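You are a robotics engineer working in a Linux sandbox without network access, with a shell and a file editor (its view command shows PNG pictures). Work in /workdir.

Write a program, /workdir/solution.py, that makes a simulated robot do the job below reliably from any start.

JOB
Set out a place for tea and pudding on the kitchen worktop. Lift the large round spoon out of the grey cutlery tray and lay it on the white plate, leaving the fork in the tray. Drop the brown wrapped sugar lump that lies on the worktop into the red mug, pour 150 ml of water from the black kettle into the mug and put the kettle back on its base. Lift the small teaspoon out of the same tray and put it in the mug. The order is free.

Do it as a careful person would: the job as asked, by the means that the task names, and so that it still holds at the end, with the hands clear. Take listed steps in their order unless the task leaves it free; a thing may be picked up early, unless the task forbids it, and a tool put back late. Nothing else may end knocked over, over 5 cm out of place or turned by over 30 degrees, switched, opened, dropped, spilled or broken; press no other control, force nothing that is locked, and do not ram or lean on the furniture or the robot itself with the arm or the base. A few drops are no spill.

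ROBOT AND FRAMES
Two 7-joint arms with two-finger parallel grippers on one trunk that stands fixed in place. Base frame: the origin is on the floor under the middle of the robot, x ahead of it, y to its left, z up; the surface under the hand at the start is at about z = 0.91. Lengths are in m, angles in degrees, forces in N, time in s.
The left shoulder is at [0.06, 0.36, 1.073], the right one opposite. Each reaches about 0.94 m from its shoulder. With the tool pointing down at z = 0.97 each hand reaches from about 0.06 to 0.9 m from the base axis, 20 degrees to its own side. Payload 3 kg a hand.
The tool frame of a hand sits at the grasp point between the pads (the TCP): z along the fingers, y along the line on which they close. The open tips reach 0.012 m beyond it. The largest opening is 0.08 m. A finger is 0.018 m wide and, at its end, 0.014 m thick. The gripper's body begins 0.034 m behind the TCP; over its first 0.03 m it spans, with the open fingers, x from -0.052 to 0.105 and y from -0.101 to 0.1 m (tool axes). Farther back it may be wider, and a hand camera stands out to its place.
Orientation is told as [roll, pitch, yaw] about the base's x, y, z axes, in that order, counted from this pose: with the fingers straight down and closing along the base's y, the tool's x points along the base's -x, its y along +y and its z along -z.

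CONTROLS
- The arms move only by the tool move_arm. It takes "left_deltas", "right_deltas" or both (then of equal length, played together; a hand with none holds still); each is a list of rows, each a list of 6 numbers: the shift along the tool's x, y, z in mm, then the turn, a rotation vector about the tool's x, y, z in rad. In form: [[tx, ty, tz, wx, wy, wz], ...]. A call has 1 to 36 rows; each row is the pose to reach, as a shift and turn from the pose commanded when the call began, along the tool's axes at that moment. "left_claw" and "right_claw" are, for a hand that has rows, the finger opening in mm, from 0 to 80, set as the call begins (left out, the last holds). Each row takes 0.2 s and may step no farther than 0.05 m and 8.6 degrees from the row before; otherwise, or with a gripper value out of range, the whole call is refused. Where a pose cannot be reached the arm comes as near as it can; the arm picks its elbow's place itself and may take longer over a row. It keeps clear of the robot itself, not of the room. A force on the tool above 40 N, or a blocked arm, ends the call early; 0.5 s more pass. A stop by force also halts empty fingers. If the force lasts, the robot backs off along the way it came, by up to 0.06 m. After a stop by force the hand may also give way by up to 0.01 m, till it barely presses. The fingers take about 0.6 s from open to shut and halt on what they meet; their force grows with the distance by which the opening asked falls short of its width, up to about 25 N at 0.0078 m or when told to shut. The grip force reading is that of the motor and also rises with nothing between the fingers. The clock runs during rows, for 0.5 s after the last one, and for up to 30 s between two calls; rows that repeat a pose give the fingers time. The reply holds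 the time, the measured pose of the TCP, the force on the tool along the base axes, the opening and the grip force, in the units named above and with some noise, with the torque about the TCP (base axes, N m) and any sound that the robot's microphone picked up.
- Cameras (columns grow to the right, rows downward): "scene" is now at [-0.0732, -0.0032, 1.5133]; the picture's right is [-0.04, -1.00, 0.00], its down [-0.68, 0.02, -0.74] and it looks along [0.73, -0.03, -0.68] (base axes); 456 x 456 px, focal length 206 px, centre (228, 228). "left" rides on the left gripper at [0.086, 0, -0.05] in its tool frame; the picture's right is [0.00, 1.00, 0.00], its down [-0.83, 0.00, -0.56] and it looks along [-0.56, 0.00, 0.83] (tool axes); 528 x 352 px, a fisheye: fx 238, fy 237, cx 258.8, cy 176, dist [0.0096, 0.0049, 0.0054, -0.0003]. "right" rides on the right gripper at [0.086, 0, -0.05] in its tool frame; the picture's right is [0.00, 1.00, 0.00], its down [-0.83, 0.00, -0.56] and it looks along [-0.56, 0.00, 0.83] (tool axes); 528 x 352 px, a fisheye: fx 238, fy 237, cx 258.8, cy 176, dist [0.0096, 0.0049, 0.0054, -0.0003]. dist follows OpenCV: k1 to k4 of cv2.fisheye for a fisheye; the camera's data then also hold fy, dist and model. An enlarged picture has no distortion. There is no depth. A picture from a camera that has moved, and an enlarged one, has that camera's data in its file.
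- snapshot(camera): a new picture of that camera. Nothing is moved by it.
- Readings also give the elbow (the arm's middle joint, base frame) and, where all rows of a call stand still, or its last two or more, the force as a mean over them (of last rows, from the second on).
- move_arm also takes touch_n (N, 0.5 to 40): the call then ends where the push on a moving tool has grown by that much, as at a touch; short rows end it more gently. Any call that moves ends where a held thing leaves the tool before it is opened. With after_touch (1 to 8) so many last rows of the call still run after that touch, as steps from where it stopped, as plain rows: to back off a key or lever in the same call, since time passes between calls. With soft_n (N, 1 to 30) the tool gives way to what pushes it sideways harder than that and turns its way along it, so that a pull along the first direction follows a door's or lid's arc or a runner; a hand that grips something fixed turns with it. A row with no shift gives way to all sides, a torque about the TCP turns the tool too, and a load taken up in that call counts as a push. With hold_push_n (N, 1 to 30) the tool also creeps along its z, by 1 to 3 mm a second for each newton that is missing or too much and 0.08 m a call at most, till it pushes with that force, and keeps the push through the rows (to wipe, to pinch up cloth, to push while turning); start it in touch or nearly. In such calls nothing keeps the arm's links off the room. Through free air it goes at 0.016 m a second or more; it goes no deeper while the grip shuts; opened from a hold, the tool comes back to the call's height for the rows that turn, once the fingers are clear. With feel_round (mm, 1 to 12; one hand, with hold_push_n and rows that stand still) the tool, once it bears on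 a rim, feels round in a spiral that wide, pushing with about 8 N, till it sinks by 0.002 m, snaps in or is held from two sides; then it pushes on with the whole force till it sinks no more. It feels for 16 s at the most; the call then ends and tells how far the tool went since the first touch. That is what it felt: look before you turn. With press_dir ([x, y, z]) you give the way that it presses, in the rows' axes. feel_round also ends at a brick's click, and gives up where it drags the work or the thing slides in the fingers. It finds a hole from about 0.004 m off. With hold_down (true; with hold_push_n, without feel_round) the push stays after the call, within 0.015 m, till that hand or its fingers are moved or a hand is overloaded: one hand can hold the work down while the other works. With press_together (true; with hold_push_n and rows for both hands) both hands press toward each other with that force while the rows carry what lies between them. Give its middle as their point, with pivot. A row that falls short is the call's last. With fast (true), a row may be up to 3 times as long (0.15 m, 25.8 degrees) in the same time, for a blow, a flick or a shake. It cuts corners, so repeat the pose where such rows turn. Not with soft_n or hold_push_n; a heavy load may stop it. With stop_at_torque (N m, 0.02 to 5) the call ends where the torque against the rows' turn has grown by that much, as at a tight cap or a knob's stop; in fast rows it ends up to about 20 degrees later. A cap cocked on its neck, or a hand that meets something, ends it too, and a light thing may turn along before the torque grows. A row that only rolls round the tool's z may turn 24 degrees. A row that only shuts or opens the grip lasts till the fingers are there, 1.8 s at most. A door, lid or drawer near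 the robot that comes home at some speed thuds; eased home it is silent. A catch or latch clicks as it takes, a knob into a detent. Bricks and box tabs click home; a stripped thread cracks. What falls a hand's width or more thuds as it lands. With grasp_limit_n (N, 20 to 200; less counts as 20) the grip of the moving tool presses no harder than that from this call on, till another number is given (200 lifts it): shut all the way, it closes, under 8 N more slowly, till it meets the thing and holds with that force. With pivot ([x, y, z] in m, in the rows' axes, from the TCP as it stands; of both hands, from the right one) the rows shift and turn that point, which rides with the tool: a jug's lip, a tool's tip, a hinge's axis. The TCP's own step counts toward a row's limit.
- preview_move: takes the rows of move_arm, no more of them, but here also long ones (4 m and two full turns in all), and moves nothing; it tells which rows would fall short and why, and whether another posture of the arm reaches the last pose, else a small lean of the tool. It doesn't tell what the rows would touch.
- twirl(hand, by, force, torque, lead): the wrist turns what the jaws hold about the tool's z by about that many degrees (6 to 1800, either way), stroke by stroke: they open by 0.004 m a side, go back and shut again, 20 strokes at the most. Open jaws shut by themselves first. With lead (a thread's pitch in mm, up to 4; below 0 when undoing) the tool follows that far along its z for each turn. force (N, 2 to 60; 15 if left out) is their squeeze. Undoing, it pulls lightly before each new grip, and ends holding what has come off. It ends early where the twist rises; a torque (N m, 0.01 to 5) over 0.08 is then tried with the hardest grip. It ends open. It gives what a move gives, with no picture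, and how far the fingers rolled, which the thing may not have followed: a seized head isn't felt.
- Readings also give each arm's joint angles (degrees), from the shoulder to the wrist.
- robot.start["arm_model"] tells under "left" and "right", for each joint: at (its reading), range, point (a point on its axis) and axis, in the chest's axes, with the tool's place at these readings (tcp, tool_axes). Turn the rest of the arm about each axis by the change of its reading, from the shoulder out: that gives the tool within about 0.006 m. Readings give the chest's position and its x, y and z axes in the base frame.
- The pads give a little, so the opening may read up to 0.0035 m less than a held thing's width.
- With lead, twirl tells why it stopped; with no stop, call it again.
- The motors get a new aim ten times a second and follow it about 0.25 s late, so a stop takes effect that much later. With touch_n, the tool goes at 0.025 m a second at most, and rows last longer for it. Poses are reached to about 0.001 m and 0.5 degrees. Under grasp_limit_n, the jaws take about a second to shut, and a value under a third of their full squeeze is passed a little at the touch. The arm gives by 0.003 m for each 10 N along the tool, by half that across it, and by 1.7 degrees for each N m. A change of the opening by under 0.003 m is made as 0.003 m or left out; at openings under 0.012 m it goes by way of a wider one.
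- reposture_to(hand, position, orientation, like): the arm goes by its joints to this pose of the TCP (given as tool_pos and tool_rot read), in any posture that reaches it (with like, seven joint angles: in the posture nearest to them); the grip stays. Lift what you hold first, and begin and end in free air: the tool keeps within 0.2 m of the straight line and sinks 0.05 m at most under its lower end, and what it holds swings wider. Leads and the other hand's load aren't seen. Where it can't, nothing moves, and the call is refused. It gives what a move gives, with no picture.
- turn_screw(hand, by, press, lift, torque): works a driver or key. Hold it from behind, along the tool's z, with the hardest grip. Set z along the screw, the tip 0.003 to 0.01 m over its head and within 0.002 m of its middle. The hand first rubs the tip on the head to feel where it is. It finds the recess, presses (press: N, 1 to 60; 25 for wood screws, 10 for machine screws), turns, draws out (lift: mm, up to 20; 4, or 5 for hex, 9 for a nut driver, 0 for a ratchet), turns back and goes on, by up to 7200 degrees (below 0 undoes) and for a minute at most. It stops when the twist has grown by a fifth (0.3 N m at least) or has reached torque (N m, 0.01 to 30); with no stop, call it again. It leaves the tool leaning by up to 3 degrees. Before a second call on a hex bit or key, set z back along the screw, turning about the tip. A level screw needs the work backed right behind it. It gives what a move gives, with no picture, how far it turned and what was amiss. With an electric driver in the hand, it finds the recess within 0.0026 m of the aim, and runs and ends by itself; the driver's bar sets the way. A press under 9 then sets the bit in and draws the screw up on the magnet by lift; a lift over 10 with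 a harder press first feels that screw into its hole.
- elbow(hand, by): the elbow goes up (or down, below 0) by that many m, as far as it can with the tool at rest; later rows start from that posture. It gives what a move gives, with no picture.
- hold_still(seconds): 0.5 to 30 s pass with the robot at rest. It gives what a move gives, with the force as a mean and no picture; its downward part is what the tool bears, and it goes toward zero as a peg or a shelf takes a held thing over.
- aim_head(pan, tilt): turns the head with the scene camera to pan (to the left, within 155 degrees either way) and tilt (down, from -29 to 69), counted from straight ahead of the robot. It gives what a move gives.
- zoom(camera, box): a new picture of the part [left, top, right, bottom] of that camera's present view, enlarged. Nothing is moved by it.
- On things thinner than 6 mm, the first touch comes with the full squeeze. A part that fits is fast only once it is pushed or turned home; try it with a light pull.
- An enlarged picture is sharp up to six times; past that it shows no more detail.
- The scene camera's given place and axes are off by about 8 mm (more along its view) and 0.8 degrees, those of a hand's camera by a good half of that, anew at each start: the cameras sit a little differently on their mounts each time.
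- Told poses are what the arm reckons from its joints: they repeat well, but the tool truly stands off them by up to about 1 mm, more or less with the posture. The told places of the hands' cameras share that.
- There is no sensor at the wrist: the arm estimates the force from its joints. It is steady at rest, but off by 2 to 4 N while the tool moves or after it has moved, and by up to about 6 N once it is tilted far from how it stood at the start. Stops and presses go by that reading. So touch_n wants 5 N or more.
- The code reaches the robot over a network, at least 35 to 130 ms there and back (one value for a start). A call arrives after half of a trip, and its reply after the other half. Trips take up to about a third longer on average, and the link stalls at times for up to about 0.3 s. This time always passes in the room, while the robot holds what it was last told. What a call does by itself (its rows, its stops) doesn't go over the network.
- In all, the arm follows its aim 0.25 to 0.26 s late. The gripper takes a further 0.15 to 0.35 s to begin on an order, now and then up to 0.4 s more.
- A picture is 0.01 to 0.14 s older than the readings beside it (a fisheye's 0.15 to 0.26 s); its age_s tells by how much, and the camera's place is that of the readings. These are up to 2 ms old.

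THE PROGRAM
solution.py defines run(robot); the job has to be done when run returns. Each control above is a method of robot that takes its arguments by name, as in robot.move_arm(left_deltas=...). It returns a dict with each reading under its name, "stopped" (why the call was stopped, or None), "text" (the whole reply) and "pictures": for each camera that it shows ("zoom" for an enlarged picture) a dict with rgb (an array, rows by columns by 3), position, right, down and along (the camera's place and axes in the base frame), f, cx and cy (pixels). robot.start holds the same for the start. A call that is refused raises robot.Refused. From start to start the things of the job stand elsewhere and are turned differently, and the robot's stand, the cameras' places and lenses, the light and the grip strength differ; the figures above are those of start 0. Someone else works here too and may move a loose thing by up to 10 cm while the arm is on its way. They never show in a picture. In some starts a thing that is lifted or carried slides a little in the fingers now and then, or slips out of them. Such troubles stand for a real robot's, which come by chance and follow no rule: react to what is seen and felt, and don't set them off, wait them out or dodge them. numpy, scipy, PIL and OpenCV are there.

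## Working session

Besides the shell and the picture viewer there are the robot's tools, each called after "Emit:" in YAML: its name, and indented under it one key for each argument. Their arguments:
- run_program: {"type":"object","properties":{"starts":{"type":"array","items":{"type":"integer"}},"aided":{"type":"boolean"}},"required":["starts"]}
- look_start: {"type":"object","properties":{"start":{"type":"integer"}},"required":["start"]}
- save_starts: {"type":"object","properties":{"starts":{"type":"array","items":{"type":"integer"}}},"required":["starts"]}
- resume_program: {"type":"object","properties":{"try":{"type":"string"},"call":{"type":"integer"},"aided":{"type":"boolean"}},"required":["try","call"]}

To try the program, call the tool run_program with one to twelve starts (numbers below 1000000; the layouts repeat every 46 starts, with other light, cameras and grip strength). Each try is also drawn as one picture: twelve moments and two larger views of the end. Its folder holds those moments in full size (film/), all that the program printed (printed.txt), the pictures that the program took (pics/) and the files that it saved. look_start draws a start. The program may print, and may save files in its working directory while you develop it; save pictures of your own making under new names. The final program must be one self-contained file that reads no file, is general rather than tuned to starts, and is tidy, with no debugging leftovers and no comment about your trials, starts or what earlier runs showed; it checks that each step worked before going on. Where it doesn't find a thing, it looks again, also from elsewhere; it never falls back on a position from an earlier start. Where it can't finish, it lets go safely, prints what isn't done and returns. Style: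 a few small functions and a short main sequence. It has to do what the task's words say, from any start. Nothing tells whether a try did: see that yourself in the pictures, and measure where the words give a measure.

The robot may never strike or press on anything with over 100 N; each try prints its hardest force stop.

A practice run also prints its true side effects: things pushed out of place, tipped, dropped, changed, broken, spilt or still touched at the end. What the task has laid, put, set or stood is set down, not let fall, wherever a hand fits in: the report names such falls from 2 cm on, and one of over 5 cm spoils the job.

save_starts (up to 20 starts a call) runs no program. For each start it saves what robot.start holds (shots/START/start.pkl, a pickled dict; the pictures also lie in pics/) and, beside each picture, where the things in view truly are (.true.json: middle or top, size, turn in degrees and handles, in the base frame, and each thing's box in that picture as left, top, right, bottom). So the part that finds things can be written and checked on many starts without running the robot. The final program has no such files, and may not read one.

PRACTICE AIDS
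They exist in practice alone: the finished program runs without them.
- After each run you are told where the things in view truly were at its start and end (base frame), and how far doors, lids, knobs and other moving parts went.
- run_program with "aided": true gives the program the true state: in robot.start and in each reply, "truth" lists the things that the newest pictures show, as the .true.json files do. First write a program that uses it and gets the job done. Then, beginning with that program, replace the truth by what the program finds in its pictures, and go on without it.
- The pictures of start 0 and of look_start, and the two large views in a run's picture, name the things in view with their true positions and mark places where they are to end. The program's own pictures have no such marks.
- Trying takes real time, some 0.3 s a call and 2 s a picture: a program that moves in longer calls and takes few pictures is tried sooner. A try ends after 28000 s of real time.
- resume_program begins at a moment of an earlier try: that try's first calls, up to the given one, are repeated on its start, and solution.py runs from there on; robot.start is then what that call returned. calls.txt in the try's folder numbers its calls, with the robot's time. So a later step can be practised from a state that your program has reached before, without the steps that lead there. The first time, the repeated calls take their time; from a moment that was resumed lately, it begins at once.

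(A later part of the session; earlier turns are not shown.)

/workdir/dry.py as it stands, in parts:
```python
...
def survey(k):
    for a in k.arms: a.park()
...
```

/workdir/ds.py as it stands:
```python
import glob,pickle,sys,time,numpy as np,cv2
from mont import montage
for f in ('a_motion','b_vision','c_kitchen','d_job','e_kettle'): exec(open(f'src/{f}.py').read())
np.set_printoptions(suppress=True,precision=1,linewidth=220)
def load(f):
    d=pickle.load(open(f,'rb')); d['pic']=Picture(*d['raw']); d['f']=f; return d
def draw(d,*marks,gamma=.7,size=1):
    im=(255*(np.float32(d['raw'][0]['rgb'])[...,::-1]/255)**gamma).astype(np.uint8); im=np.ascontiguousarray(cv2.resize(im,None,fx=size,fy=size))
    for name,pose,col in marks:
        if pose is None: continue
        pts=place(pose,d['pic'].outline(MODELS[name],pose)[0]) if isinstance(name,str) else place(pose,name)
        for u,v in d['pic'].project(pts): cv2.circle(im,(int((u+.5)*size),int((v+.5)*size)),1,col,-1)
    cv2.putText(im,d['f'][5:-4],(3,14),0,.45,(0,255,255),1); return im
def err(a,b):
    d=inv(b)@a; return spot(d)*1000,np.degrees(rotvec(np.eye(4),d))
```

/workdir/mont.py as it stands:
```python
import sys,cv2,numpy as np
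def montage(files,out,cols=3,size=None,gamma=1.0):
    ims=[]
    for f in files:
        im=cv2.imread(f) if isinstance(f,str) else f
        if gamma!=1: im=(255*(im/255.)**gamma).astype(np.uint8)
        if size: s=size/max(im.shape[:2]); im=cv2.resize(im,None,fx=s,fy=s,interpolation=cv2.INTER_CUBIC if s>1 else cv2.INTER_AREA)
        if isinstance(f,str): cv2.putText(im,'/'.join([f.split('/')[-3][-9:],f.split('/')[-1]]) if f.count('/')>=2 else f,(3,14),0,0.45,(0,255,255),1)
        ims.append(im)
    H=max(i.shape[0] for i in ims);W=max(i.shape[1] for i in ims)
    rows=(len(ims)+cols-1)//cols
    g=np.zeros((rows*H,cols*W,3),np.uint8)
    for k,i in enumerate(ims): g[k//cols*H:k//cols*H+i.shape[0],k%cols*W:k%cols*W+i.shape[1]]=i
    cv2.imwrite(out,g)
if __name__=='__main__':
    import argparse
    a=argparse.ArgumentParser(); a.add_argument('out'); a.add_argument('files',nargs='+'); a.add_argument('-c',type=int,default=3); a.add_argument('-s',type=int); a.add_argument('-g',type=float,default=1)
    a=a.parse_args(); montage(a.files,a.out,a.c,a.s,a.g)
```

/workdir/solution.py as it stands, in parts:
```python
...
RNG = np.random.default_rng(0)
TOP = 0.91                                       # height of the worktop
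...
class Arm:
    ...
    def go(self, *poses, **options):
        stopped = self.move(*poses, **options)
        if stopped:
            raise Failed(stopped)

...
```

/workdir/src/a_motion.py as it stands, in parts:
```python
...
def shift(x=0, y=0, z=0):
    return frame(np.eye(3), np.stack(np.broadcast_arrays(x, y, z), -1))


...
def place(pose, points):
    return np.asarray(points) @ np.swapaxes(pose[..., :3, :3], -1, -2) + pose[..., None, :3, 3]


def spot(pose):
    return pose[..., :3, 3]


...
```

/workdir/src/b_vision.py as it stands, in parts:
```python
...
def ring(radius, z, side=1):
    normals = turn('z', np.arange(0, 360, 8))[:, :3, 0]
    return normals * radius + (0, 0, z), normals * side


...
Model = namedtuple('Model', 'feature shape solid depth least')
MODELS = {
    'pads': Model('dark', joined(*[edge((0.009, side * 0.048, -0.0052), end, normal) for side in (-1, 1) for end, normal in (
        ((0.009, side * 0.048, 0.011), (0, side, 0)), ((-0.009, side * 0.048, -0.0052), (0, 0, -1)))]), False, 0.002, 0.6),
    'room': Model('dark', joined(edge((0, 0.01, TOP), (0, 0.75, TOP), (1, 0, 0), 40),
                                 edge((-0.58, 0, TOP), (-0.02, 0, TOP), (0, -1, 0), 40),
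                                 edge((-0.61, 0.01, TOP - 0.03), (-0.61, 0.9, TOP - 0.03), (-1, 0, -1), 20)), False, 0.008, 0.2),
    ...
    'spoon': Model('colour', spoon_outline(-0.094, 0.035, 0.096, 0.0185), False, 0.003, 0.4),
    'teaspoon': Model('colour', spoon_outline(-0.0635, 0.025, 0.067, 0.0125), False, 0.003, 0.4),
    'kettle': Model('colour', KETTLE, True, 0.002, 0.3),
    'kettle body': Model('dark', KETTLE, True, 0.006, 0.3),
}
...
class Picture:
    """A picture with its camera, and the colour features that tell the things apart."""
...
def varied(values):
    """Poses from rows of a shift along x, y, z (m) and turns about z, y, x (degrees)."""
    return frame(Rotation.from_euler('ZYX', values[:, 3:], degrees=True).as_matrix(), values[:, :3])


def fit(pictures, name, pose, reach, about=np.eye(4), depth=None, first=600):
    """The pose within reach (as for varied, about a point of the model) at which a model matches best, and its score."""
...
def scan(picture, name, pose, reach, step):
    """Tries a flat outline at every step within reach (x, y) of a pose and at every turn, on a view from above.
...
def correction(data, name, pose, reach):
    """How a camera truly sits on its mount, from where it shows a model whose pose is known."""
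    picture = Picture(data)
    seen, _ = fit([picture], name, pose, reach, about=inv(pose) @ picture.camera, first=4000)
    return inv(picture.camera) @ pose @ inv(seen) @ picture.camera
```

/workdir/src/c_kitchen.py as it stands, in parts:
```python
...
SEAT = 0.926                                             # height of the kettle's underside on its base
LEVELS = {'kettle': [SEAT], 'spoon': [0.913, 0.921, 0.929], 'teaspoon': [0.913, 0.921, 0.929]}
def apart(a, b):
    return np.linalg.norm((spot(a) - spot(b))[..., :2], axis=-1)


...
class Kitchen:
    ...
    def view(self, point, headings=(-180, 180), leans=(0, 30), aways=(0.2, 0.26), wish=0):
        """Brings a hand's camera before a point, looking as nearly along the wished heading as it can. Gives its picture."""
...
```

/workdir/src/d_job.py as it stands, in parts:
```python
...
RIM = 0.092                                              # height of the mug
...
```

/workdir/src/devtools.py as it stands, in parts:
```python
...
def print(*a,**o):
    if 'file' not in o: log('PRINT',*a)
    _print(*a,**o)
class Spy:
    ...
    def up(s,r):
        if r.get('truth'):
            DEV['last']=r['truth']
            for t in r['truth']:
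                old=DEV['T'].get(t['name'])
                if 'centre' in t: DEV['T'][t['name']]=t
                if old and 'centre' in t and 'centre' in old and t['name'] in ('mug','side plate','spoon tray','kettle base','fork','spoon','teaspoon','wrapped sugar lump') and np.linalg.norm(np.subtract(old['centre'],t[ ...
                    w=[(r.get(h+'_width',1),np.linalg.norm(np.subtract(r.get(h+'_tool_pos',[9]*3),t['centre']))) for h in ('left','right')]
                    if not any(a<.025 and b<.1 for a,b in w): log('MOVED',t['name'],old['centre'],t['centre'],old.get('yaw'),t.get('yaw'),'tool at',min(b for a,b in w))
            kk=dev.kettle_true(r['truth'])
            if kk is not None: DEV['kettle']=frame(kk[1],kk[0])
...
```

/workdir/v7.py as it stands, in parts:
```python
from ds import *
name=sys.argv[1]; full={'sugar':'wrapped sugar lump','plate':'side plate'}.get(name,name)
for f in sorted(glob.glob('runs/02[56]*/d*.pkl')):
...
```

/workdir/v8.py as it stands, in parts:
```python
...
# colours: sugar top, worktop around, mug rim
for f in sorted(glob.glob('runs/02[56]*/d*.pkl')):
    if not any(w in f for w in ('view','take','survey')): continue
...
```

```bash
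cd /workdir && cat > v9.py <<'E'
from ds import *
import json
MODELS['m']=Model('light',ring(.0356,RIM),False,.003,.4)
for f in sorted(glob.glob('runs/026*/*survey.pkl'))+sorted(glob.glob('runs/025*/*survey.pkl'))[::2]:
    d=load(f); T=d['true']; run=f.rsplit('/',1)[0]; sc=sorted(glob.glob(run+'/pics/*scene.png'))[1]
    data=json.load(open(sc[:-3]+'json')); data['rgb']=cv2.imread(sc)[...,::-1]; room=d['poses']['room']
    p=Picture(d['raw'][0],correction(data,'room',room,(0,0,0,2,2,2))); out=f[9:-11].ljust(14); t=time.time()
    pose,s=scan(p,'m',room@shift(-.3,.45,TOP),(.3,.45),.003); out+=' inside %.2f %3.0f'%(s,apart(pose,T['mug'])*1000)
    oth=[scan(p,'m',room@shift(x,y,TOP),(.05,.05),.003) for x in np.arange(-.55,0,.1) for y in np.arange(.05,.9,.1)]
    print(out,'other %.2f'%max(s for q,s in oth if apart(q,T['mug'])>.03))
E
cat > v10.py <<'E'
from ds import *
for f in sorted(glob.glob('runs/02[56]*/d*.pkl')):
    if not any(w in f for w in ('view','take','bring','spoon')): continue
    d=load(f); p=d['pic']; out=''
    for name,full in (('tray','spoon tray'),('spoon','spoon'),('teaspoon','teaspoon'),('plate','side plate')):
        T=d['true'][name]
        if T is None or full not in d['seen']: continue
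        loc=spot(inv(p.camera)@T)
        if np.linalg.norm(loc)>.3 or loc[2]<.8*np.linalg.norm(loc) or spot(T)[2]>.93: continue
        L=LEVELS.get(name,[TOP]); go=lambda r:max((scan(p,name,shift(*spot(T)[:2],z),(r,r),.0015) for z in L),key=lambda a:a[1])
        a,sa=go(.009); b,sb=go(.1); g,_=fit([p],name,b,(.003,.003,.006*(name in LEVELS),5)); e=err(g,T)
        out+=f' {name} {sa:.2f} {sb:.2f} {e[0][0]:.0f},{e[0][1]:.0f},{e[0][2]:.0f} {e[1][2]:.0f} |'
    if out: print(f[9:-4].replace('start',''),out,flush=True)
E
export OMP_NUM_THREADS=1 OPENBLAS_NUM_THREADS=1; (python3 v10.py > mine/a.txt &  python3 v9.py > mine/b.txt; wait); cat mine/a.txt; echo; paste - - < mine/b.txt
```

```text
0/d093_view  plate 0.90 0.90 -1,-0,0 -134 |
0/d096_view  tray 0.63 0.63 -1,-1,0 -180 | spoon 0.96 0.96 -1,-1,-0 0 | teaspoon 0.93 0.93 -2,-1,-2 1 |
0/d100_take  tray 0.50 0.50 -1,-2,0 -0 | spoon 0.82 0.82 1,-1,-2 0 | teaspoon 0.96 0.96 -0,-1,-1 1 |
0/d103_take  tray 0.19 0.21 56,-61,0 -173 | spoon 0.82 0.82 1,-1,1 0 |
0/d109_bring  plate 0.70 0.70 -1,0,0 164 |
0/d116_lay_spoon  spoon 0.80 0.80 4,-1,-5 -0 | plate 0.90 0.90 -2,0,0 -120 |
0/d417_view  tray 0.62 0.62 -1,-2,0 -180 | teaspoon 0.93 0.93 -2,-2,-2 1 |
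0/d426_take  tray 0.47 0.47 1,-1,0 0 | teaspoon 0.96 0.96 -1,-2,-1 0 |
0/d429_take  tray 0.23 0.26 -64,-2,0 0 | teaspoon 0.85 0.85 -1,-2,-1 -0 |
0/d438_stand_teaspoon  spoon 0.55 0.62 -89,-23,-9 107 | plate 0.10 0.17 -73,92,0 -23 |
0/d443_stand_teaspoon  teaspoon 0.32 0.69 -73,-64,19 -172 |
0/d447_view  teaspoon 0.35 0.54 -97,21,14 142 |
0/d458_view  teaspoon 0.36 0.61 -90,5,-7 -42 |
0/d476_view  teaspoon 0.43 0.61 -98,18,19 136 |
3/d095_view  plate 0.90 0.90 -0,-1,0 -131 |
3/d098_view  tray 0.69 0.69 0,-1,0 -180 | spoon 0.95 0.95 -0,-0,1 1 | teaspoon 0.91 0.91 -1,-1,0 1 |
3/d102_take  tray 0.49 0.49 0,-2,0 1 | spoon 0.82 0.82 -2,-1,3 0 | teaspoon 0.95 0.95 -1,-1,0 1 |
3/d105_take  tray 0.20 0.22 6,-65,0 5 | spoon 0.81 0.81 3,-1,1 0 |
3/d111_bring  plate 0.72 0.72 -2,-1,0 67 |
3/d118_lay_spoon  spoon 0.78 0.78 8,-0,-6 0 | plate 0.91 0.91 -2,-1,0 49 |
3/d408_view  tray 0.48 0.50 33,-1,0 179 | teaspoon 0.91 0.91 -2,-1,2 1 |
3/d427_view  tray 0.48 0.52 33,-1,0 -180 | teaspoon 0.93 0.93 -2,-0,0 1 |
3/d447_view  tray 0.48 0.49 37,0,0 -179 | teaspoon 0.93 0.93 -2,-0,0 1 |
12/d063_view  tray 0.64 0.64 -1,-0,0 180 | spoon 0.95 0.95 -2,-0,0 0 | teaspoon 0.94 0.94 -3,-0,-1 0 |
156/d054_view  tray 0.67 0.67 -2,1,0 -0 | spoon 0.96 0.96 -3,1,0 -0 | teaspoon 0.93 0.93 -2,0,-1 0 |
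16/d049_view  tray 0.69 0.69 2,-3,0 180 | spoon 0.95 0.95 1,-2,1 -0 | teaspoon 0.95 0.95 1,-2,0 0 |
17/d038_view  tray 0.59 0.59 -1,1,0 180 | spoon 0.95 0.95 -2,2,-1 0 | teaspoon 0.88 0.88 -2,1,-2 1 |
29/d038_view  tray 0.56 0.56 0,1,0 0 | spoon 0.95 0.95 -1,0,-1 -0 | teaspoon 0.90 0.90 -1,0,-2 0 |
36/d034_view  tray 0.62 0.62 -1,3,0 180 | spoon 0.96 0.96 -2,3,1 0 | teaspoon 0.95 0.95 -2,3,-1 0 |
64/d047_view  tray 0.64 0.64 -1,1,0 -0 | spoon 0.94 0.94 -2,1,-1 -0 | teaspoon 0.91 0.91 -2,0,-2 0 |

start12/d011   inside 0.85   5 other 0.47	start156/d010  inside 0.87   3 other 0.44
start16/d016   inside 0.85   4 other 0.43	start17/d009   inside 0.75   4 other 0.45
start29/d009   inside 0.86   6 other 0.46	start36/d009   inside 0.51   4 other 0.50
start6/d009    inside 0.80   5 other 0.51	start64/d010   inside 0.87   3 other 0.45
start0/d011    inside 0.84   2 other 0.47	start0/d054    inside 0.84   2 other 0.47
start0/d121    inside 0.84   2 other 0.52	start0/d384    inside 0.79   3 other 0.52
start0/d454    inside 0.73   3 other 0.52	start0/d484    inside 0.74   3 other 0.52
start3/d027    inside 0.85   1 other 0.45	start3/d091    inside 0.88   1 other 0.46
start3/d366    inside 0.84   1 other 0.56	start3/d394    inside 0.84   1 other 0.56
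start3/d433    inside 0.84   1 other 0.55	start3/d475    inside 0.84   1 other 0.56
```

```bash
cd /workdir && cat > v11.py <<'E'
from ds import *
ims=[]
for f in ['runs/025_start0/'+f for f in ('d084_view.pkl','d435_bring.pkl','d438_stand_teaspoon.pkl','d443_stand_teaspoon.pkl','d447_view.pkl','d476_view.pkl')]+['runs/025_start3/'+f for f in ('d084_view.pkl','d401_view.pkl','d118_lay_spoon.pkl')]:
    d=load(f); ims.append(draw(d,gamma=.8))
montage(ims,'mine/m.png',3)
E
export OMP_NUM_THREADS=1 OPENBLAS_NUM_THREADS=1; python3 v11.py; grep -n 'teaspoon\|touch' runs/025_start0/log.txt | cut -c1-170 | tail -12
```

```text
8:[40 84] touch False short by [ 0.3 -0.4 -0.4] z 0.994
10:[43 91] touch False short by [0.1 0.5 2.1] z 0.995
19:[74 157] touch False short by [-0.4 -0.1 -0.2] z 0.924
32:[105 217] touch True short by [ 0.1 -0.1  7. ] z 0.927
35:[112 230] touch True short by [-0.2 -0.7  8.4] z 0.943
131:[417 814] sees teaspoon True [0.93, 0.85, 0.78] err [-1.6 -1.5 -1.6] rot [0.  0.  0.7]
133:[426 836] sees teaspoon True [0.96, 0.85, 0.79] err [-0.6 -2.  -1. ] rot [0. 0. 0.]
134:[429 841] sees teaspoon True [0.85, 0.66, 0.68] err [-1.2 -1.9 -0.9] rot [ 0.   0.  -0.2]
135:[431 848] touch True short by [-2.1  0.4  5.9] z 0.927
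139:[439 868] touch False short by [-0.1  0.6 -0.2] z 1.03
140:[440 868] MOVED teaspoon [0.536, -0.128, 0.985] [0.539, -0.127, 0.971] -126.0 -131.0 tool at 0.059
142:[447 879] === DONE stand_teaspoon real 269s
```

View /workdir/mine/m.png

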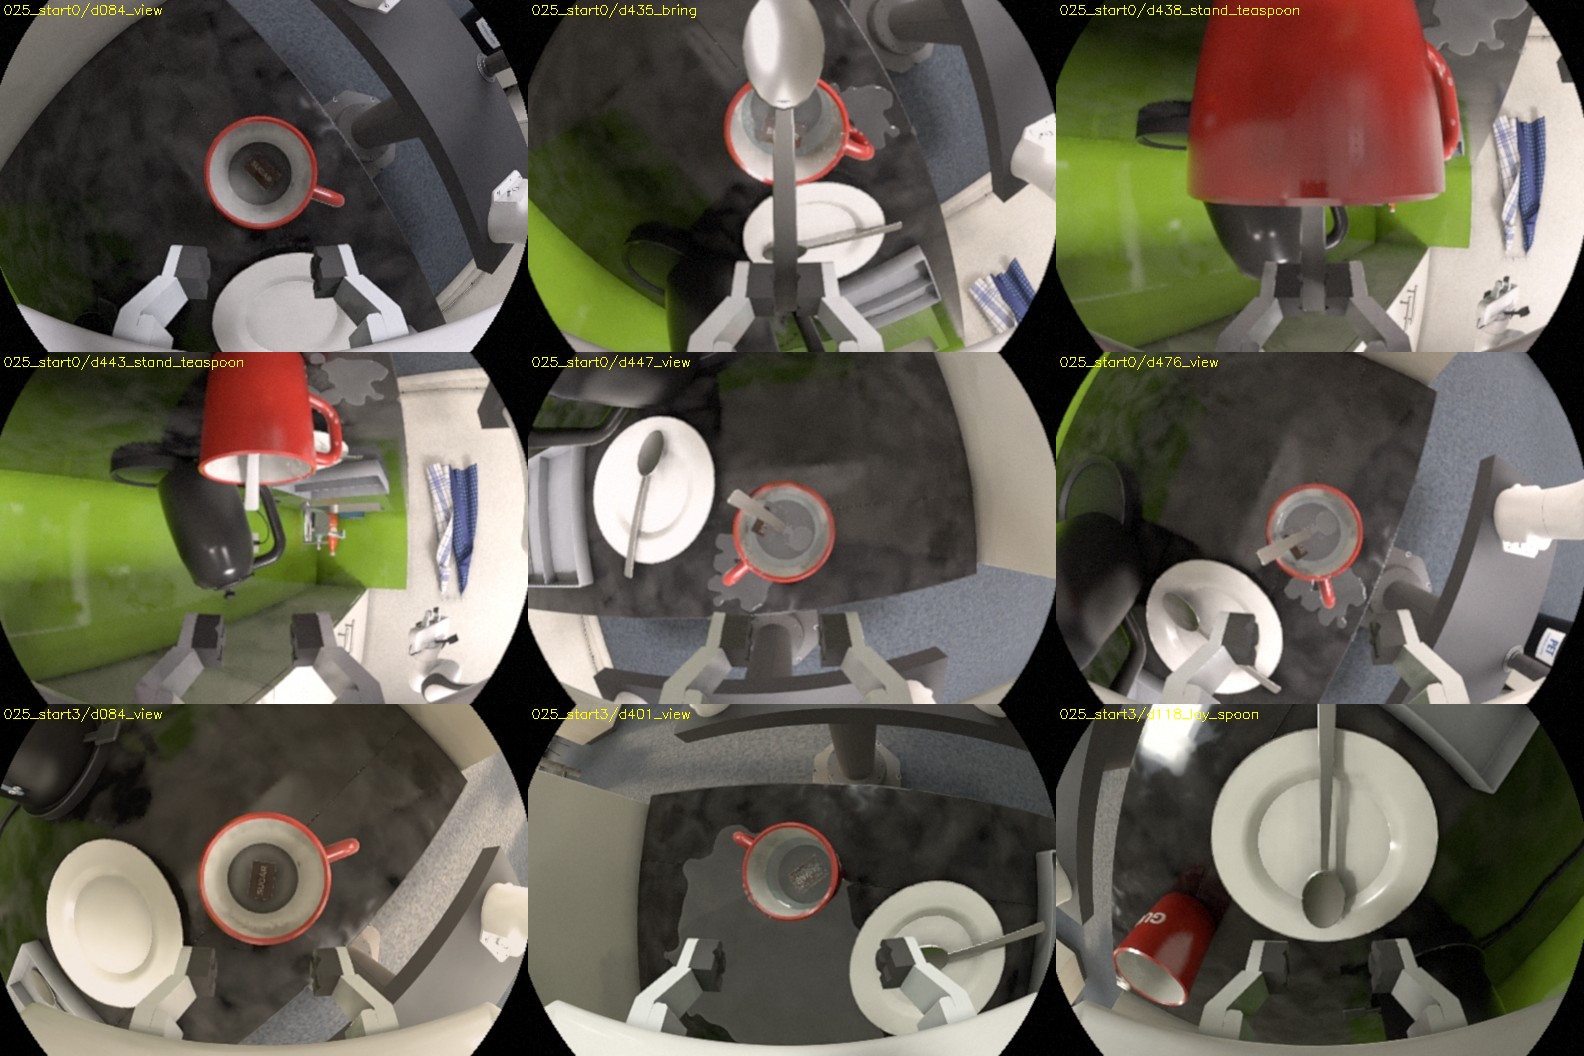

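```bash
cd /workdir && cat > v12.py <<'E'
from ds import *
pairs=[]
for run in sorted(glob.glob('runs/02[56]*')):
    D=[]
    for f in sorted(glob.glob(run+'/d*view.pkl')):
        d=load(f); T=d['true']['kettle']; c=d['pic'].camera
        if T is not None and abs(c[2,2])<.5 and T[2,2]>.9999 and abs(spot(T)[2]-SEAT)<.002: D.append(d)
    pairs+=[(D[i],D[i+1]) for i in range(0,len(D)-1,2)]
S={'a':[('kettle body',(.025,.025,0,20),.012),('kettle body',(.006,.006,.004,6),.005),('kettle',(.003,.003,.003,4),.002)],
   'b':[('kettle body',(.025,.025,0,20),.008),('kettle',(.006,.006,.004,8),.004),('kettle',(.002,.002,.002,2),.002)],
   'c':[('kettle body',(.025,.025,0,20),.008),('kettle body',(.006,.006,.004,8),.003)],
   'd':[('kettle body',(.025,.025,0,20),.008),('kettle',(.006,.006,.006,8,4,4),.004),('kettle',(.002,.002,.002,2,2,2),.002)]}
for key in sys.argv[1]:
  for a,b in pairs:
    T=a['true']['kettle']; P=[a['pic'],b['pic']]; pose=T@varied(RNG.uniform(-1,1,(1,6))*[.015,.015,0,12,0,0])[0]; t=time.time()
    for n,r,dep in S[key]: pose,sc=fit(P,n,pose,r,depth=dep,first=1500)
    e=err(pose,T); bar=(place(inv(T)@pose,[(.1125,0,.15)])[0]-(.1125,0,.15))*1000
    print(key,a['f'][9:-9].replace('start','').ljust(9),'%.2f'%sc,e[0],e[1],'bar',bar,'%.0fs'%(time.time()-t),flush=True)
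E
export OMP_NUM_THREADS=1 OPENBLAS_NUM_THREADS=1; (python3 v12.py ac > mine/a.txt &  python3 v12.py bd > mine/b.txt; wait); cat mine/a.txt mine/b.txt
```

```text
a 0/d128    0.67 [-0.8 -2.8 -0.8] [ 0.   0.  -0.6] bar [-0.8 -4.1 -0.8] 8s
a 0/d172    0.62 [ 2.   0.4 -1.7] [  0.    0.  -20.1] bar [ -4.8 -38.3  -1.7] 8s
a 3/d127    0.68 [ 1.6 -2.   1.2] [0.  0.  0.5] bar [ 1.6 -0.9  1.2] 8s
a 3/d170    0.61 [ 1.   1.4 -0.5] [  0.    0.  -10.2] bar [ -0.8 -18.5  -0.5] 9s
a 12/d048   0.66 [-2.7 -1.4  0.5] [ 0.   0.  -1.7] bar [-2.7 -4.7  0.5] 8s
a 156/d036  0.69 [-3.3 -3.4  1.9] [ 0.   0.  -0.9] bar [-3.3 -5.2  1.9] 7s
a 16/d038   0.66 [ 3.5 -1.8 -0.6] [ 0.   0.  -1.5] bar [ 3.5 -4.8 -0.6] 7s
a 17/d027   0.69 [-2.5 -4.9 -0.6] [0.  0.  0.9] bar [-2.5 -3.  -0.6] 7s
a 29/d028   0.65 [-1.5 -2.8 -0.8] [0.  0.  0.9] bar [-1.5 -1.1 -0.8] 6s
a 36/d027   0.66 [-4.3 -0.2  0.7] [0.  0.  0.4] bar [-4.3  0.7  0.7] 7s
a 64/d031   0.65 [ 1.9 -1.1  1.2] [ 0.   0.  -0.2] bar [ 1.9 -1.4  1.2] 7s
c 0/d128    0.39 [ 0.5  0.9 -1.9] [ 0.   0.  -0.1] bar [ 0.5  0.7 -1.9] 4s
c 0/d172    0.38 [-2.5  0.7 -0.8] [ 0.   0.  -0.2] bar [-2.5  0.3 -0.8] 4s
c 3/d127    0.40 [ 0.6  1.8 -1.1] [ 0.   0.  -0.1] bar [ 0.6  1.5 -1.1] 4s
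c 3/d170    0.36 [-2.4  1.2  0. ] [ 0.   0.  -0.1] bar [-2.4  1.   0. ] 5s
c 12/d048   0.41 [-1.3  2.1 -1.1] [ 0.   0.  -1.8] bar [-1.3 -1.5 -1.1] 4s
c 156/d036  0.40 [-3.8 -0.4 -1.3] [0.  0.  0.9] bar [-3.8  1.4 -1.3] 4s
c 16/d038   0.42 [ 4.1  1.4 -0.9] [0.  0.  0.1] bar [ 4.1  1.5 -0.9] 4s
c 17/d027   0.39 [-1.5 -8.8  0.5] [0.  0.  4.2] bar [-1.8 -0.6  0.5] 4s
c 29/d028   0.38 [-1.6  0.7 -0.9] [0.  0.  0.1] bar [-1.6  0.8 -0.9] 5s
c 36/d027   0.38 [-1.1  1.2  0.8] [0.  0.  1.8] bar [-1.2  4.7  0.8] 5s
c 64/d031   0.38 [ 2.1  1.4 -1.1] [0.  0.  0.6] bar [ 2.1  2.6 -1.1] 5s
b 0/d128    0.67 [-0.7 -2.7 -0.6] [0.  0.  0.5] bar [-0.7 -1.7 -0.6] 9s
b 0/d172    0.65 [ 0.3  1.  -0.4] [0.  0.  0.1] bar [ 0.3  1.3 -0.4] 8s
b 3/d127    0.67 [ 1.6 -3.2  1.5] [ 0.  0. -0.] bar [ 1.6 -3.3  1.5] 8s
b 3/d170    0.65 [0.3 2.1 1.3] [ 0.   0.  -0.9] bar [0.3 0.3 1.3] 9s
b 12/d048   0.67 [-3.4 -2.8 -0.7] [ 0.   0.  -1.2] bar [-3.4 -5.2 -0.7] 9s
b 156/d036  0.68 [-3.3 -3.6  1.9] [ 0.   0.  -0.7] bar [-3.3 -4.9  1.9] 9s
b 16/d038   0.66 [ 2.4 -3.4 -0.7] [ 0.   0.  -0.9] bar [ 2.3 -5.3 -0.7] 8s
b 17/d027   0.69 [-2.3 -4.3 -0.6] [0. 0. 1.] bar [-2.4 -2.3 -0.6] 8s
b 29/d028   0.65 [-2.9 -4.3 -1.3] [0.  0.  0.6] bar [-2.9 -3.1 -1.3] 7s
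b 36/d027   0.66 [-4.6 -0.4  0.2] [0.  0.  0.7] bar [-4.6  1.   0.2] 8s
b 64/d031   0.65 [ 2.  -1.   1.2] [ 0.   0.  -0.5] bar [ 2.  -2.   1.2] 8s
d 0/d128    0.67 [-1.2 -1.  -1. ] [0.9 0.2 0.1] bar [-0.6 -3.4 -1.5] 7s
d 0/d172    0.65 [-1.1  3.5  0.1] [ 0.7  0.4 -0.3] bar [ 0.   0.9 -0.7] 8s
d 3/d127    0.67 [ 1.5 -2.9  1.4] [ 0.1 -0.1 -0. ] bar [ 1.4 -3.2  1.5] 7s
d 3/d170    0.65 [-1.7  3.9  1.6] [ 0.9  0.6 -0.7] bar [-0.1  0.2  0.4] 7s
d 12/d048   0.67 [-3.8 -1.4 -0.9] [ 0.6  0.2 -1. ] bar [-3.2 -4.9 -1.4] 8s
d 156/d036  0.69 [-4.1 -1.   1.9] [ 1.3  0.5 -0.2] bar [-2.9 -4.9  0.9] 8s
d 16/d038   0.66 [ 2.2 -1.9 -0.7] [ 0.7  0.1 -1. ] bar [ 2.5 -5.5 -1. ] 9s
d 17/d027   0.70 [-2.7 -1.6 -0.4] [1.4 0.2 1.1] bar [-2.3 -3.  -0.8] 8s
d 29/d028   0.66 [-2.9 -1.  -1. ] [1.5 0.2 0.4] bar [-2.4 -4.  -1.4] 9s
d 36/d027   0.67 [-5.6  1.7  1.2] [ 0.9  0.6 -0.4] bar [-4.1 -1.3  0. ] 9s
d 64/d031   0.66 [1.1 0.3 1.3] [0.8 0.3 0.2] bar [ 1.9 -1.4  0.7] 8s
```

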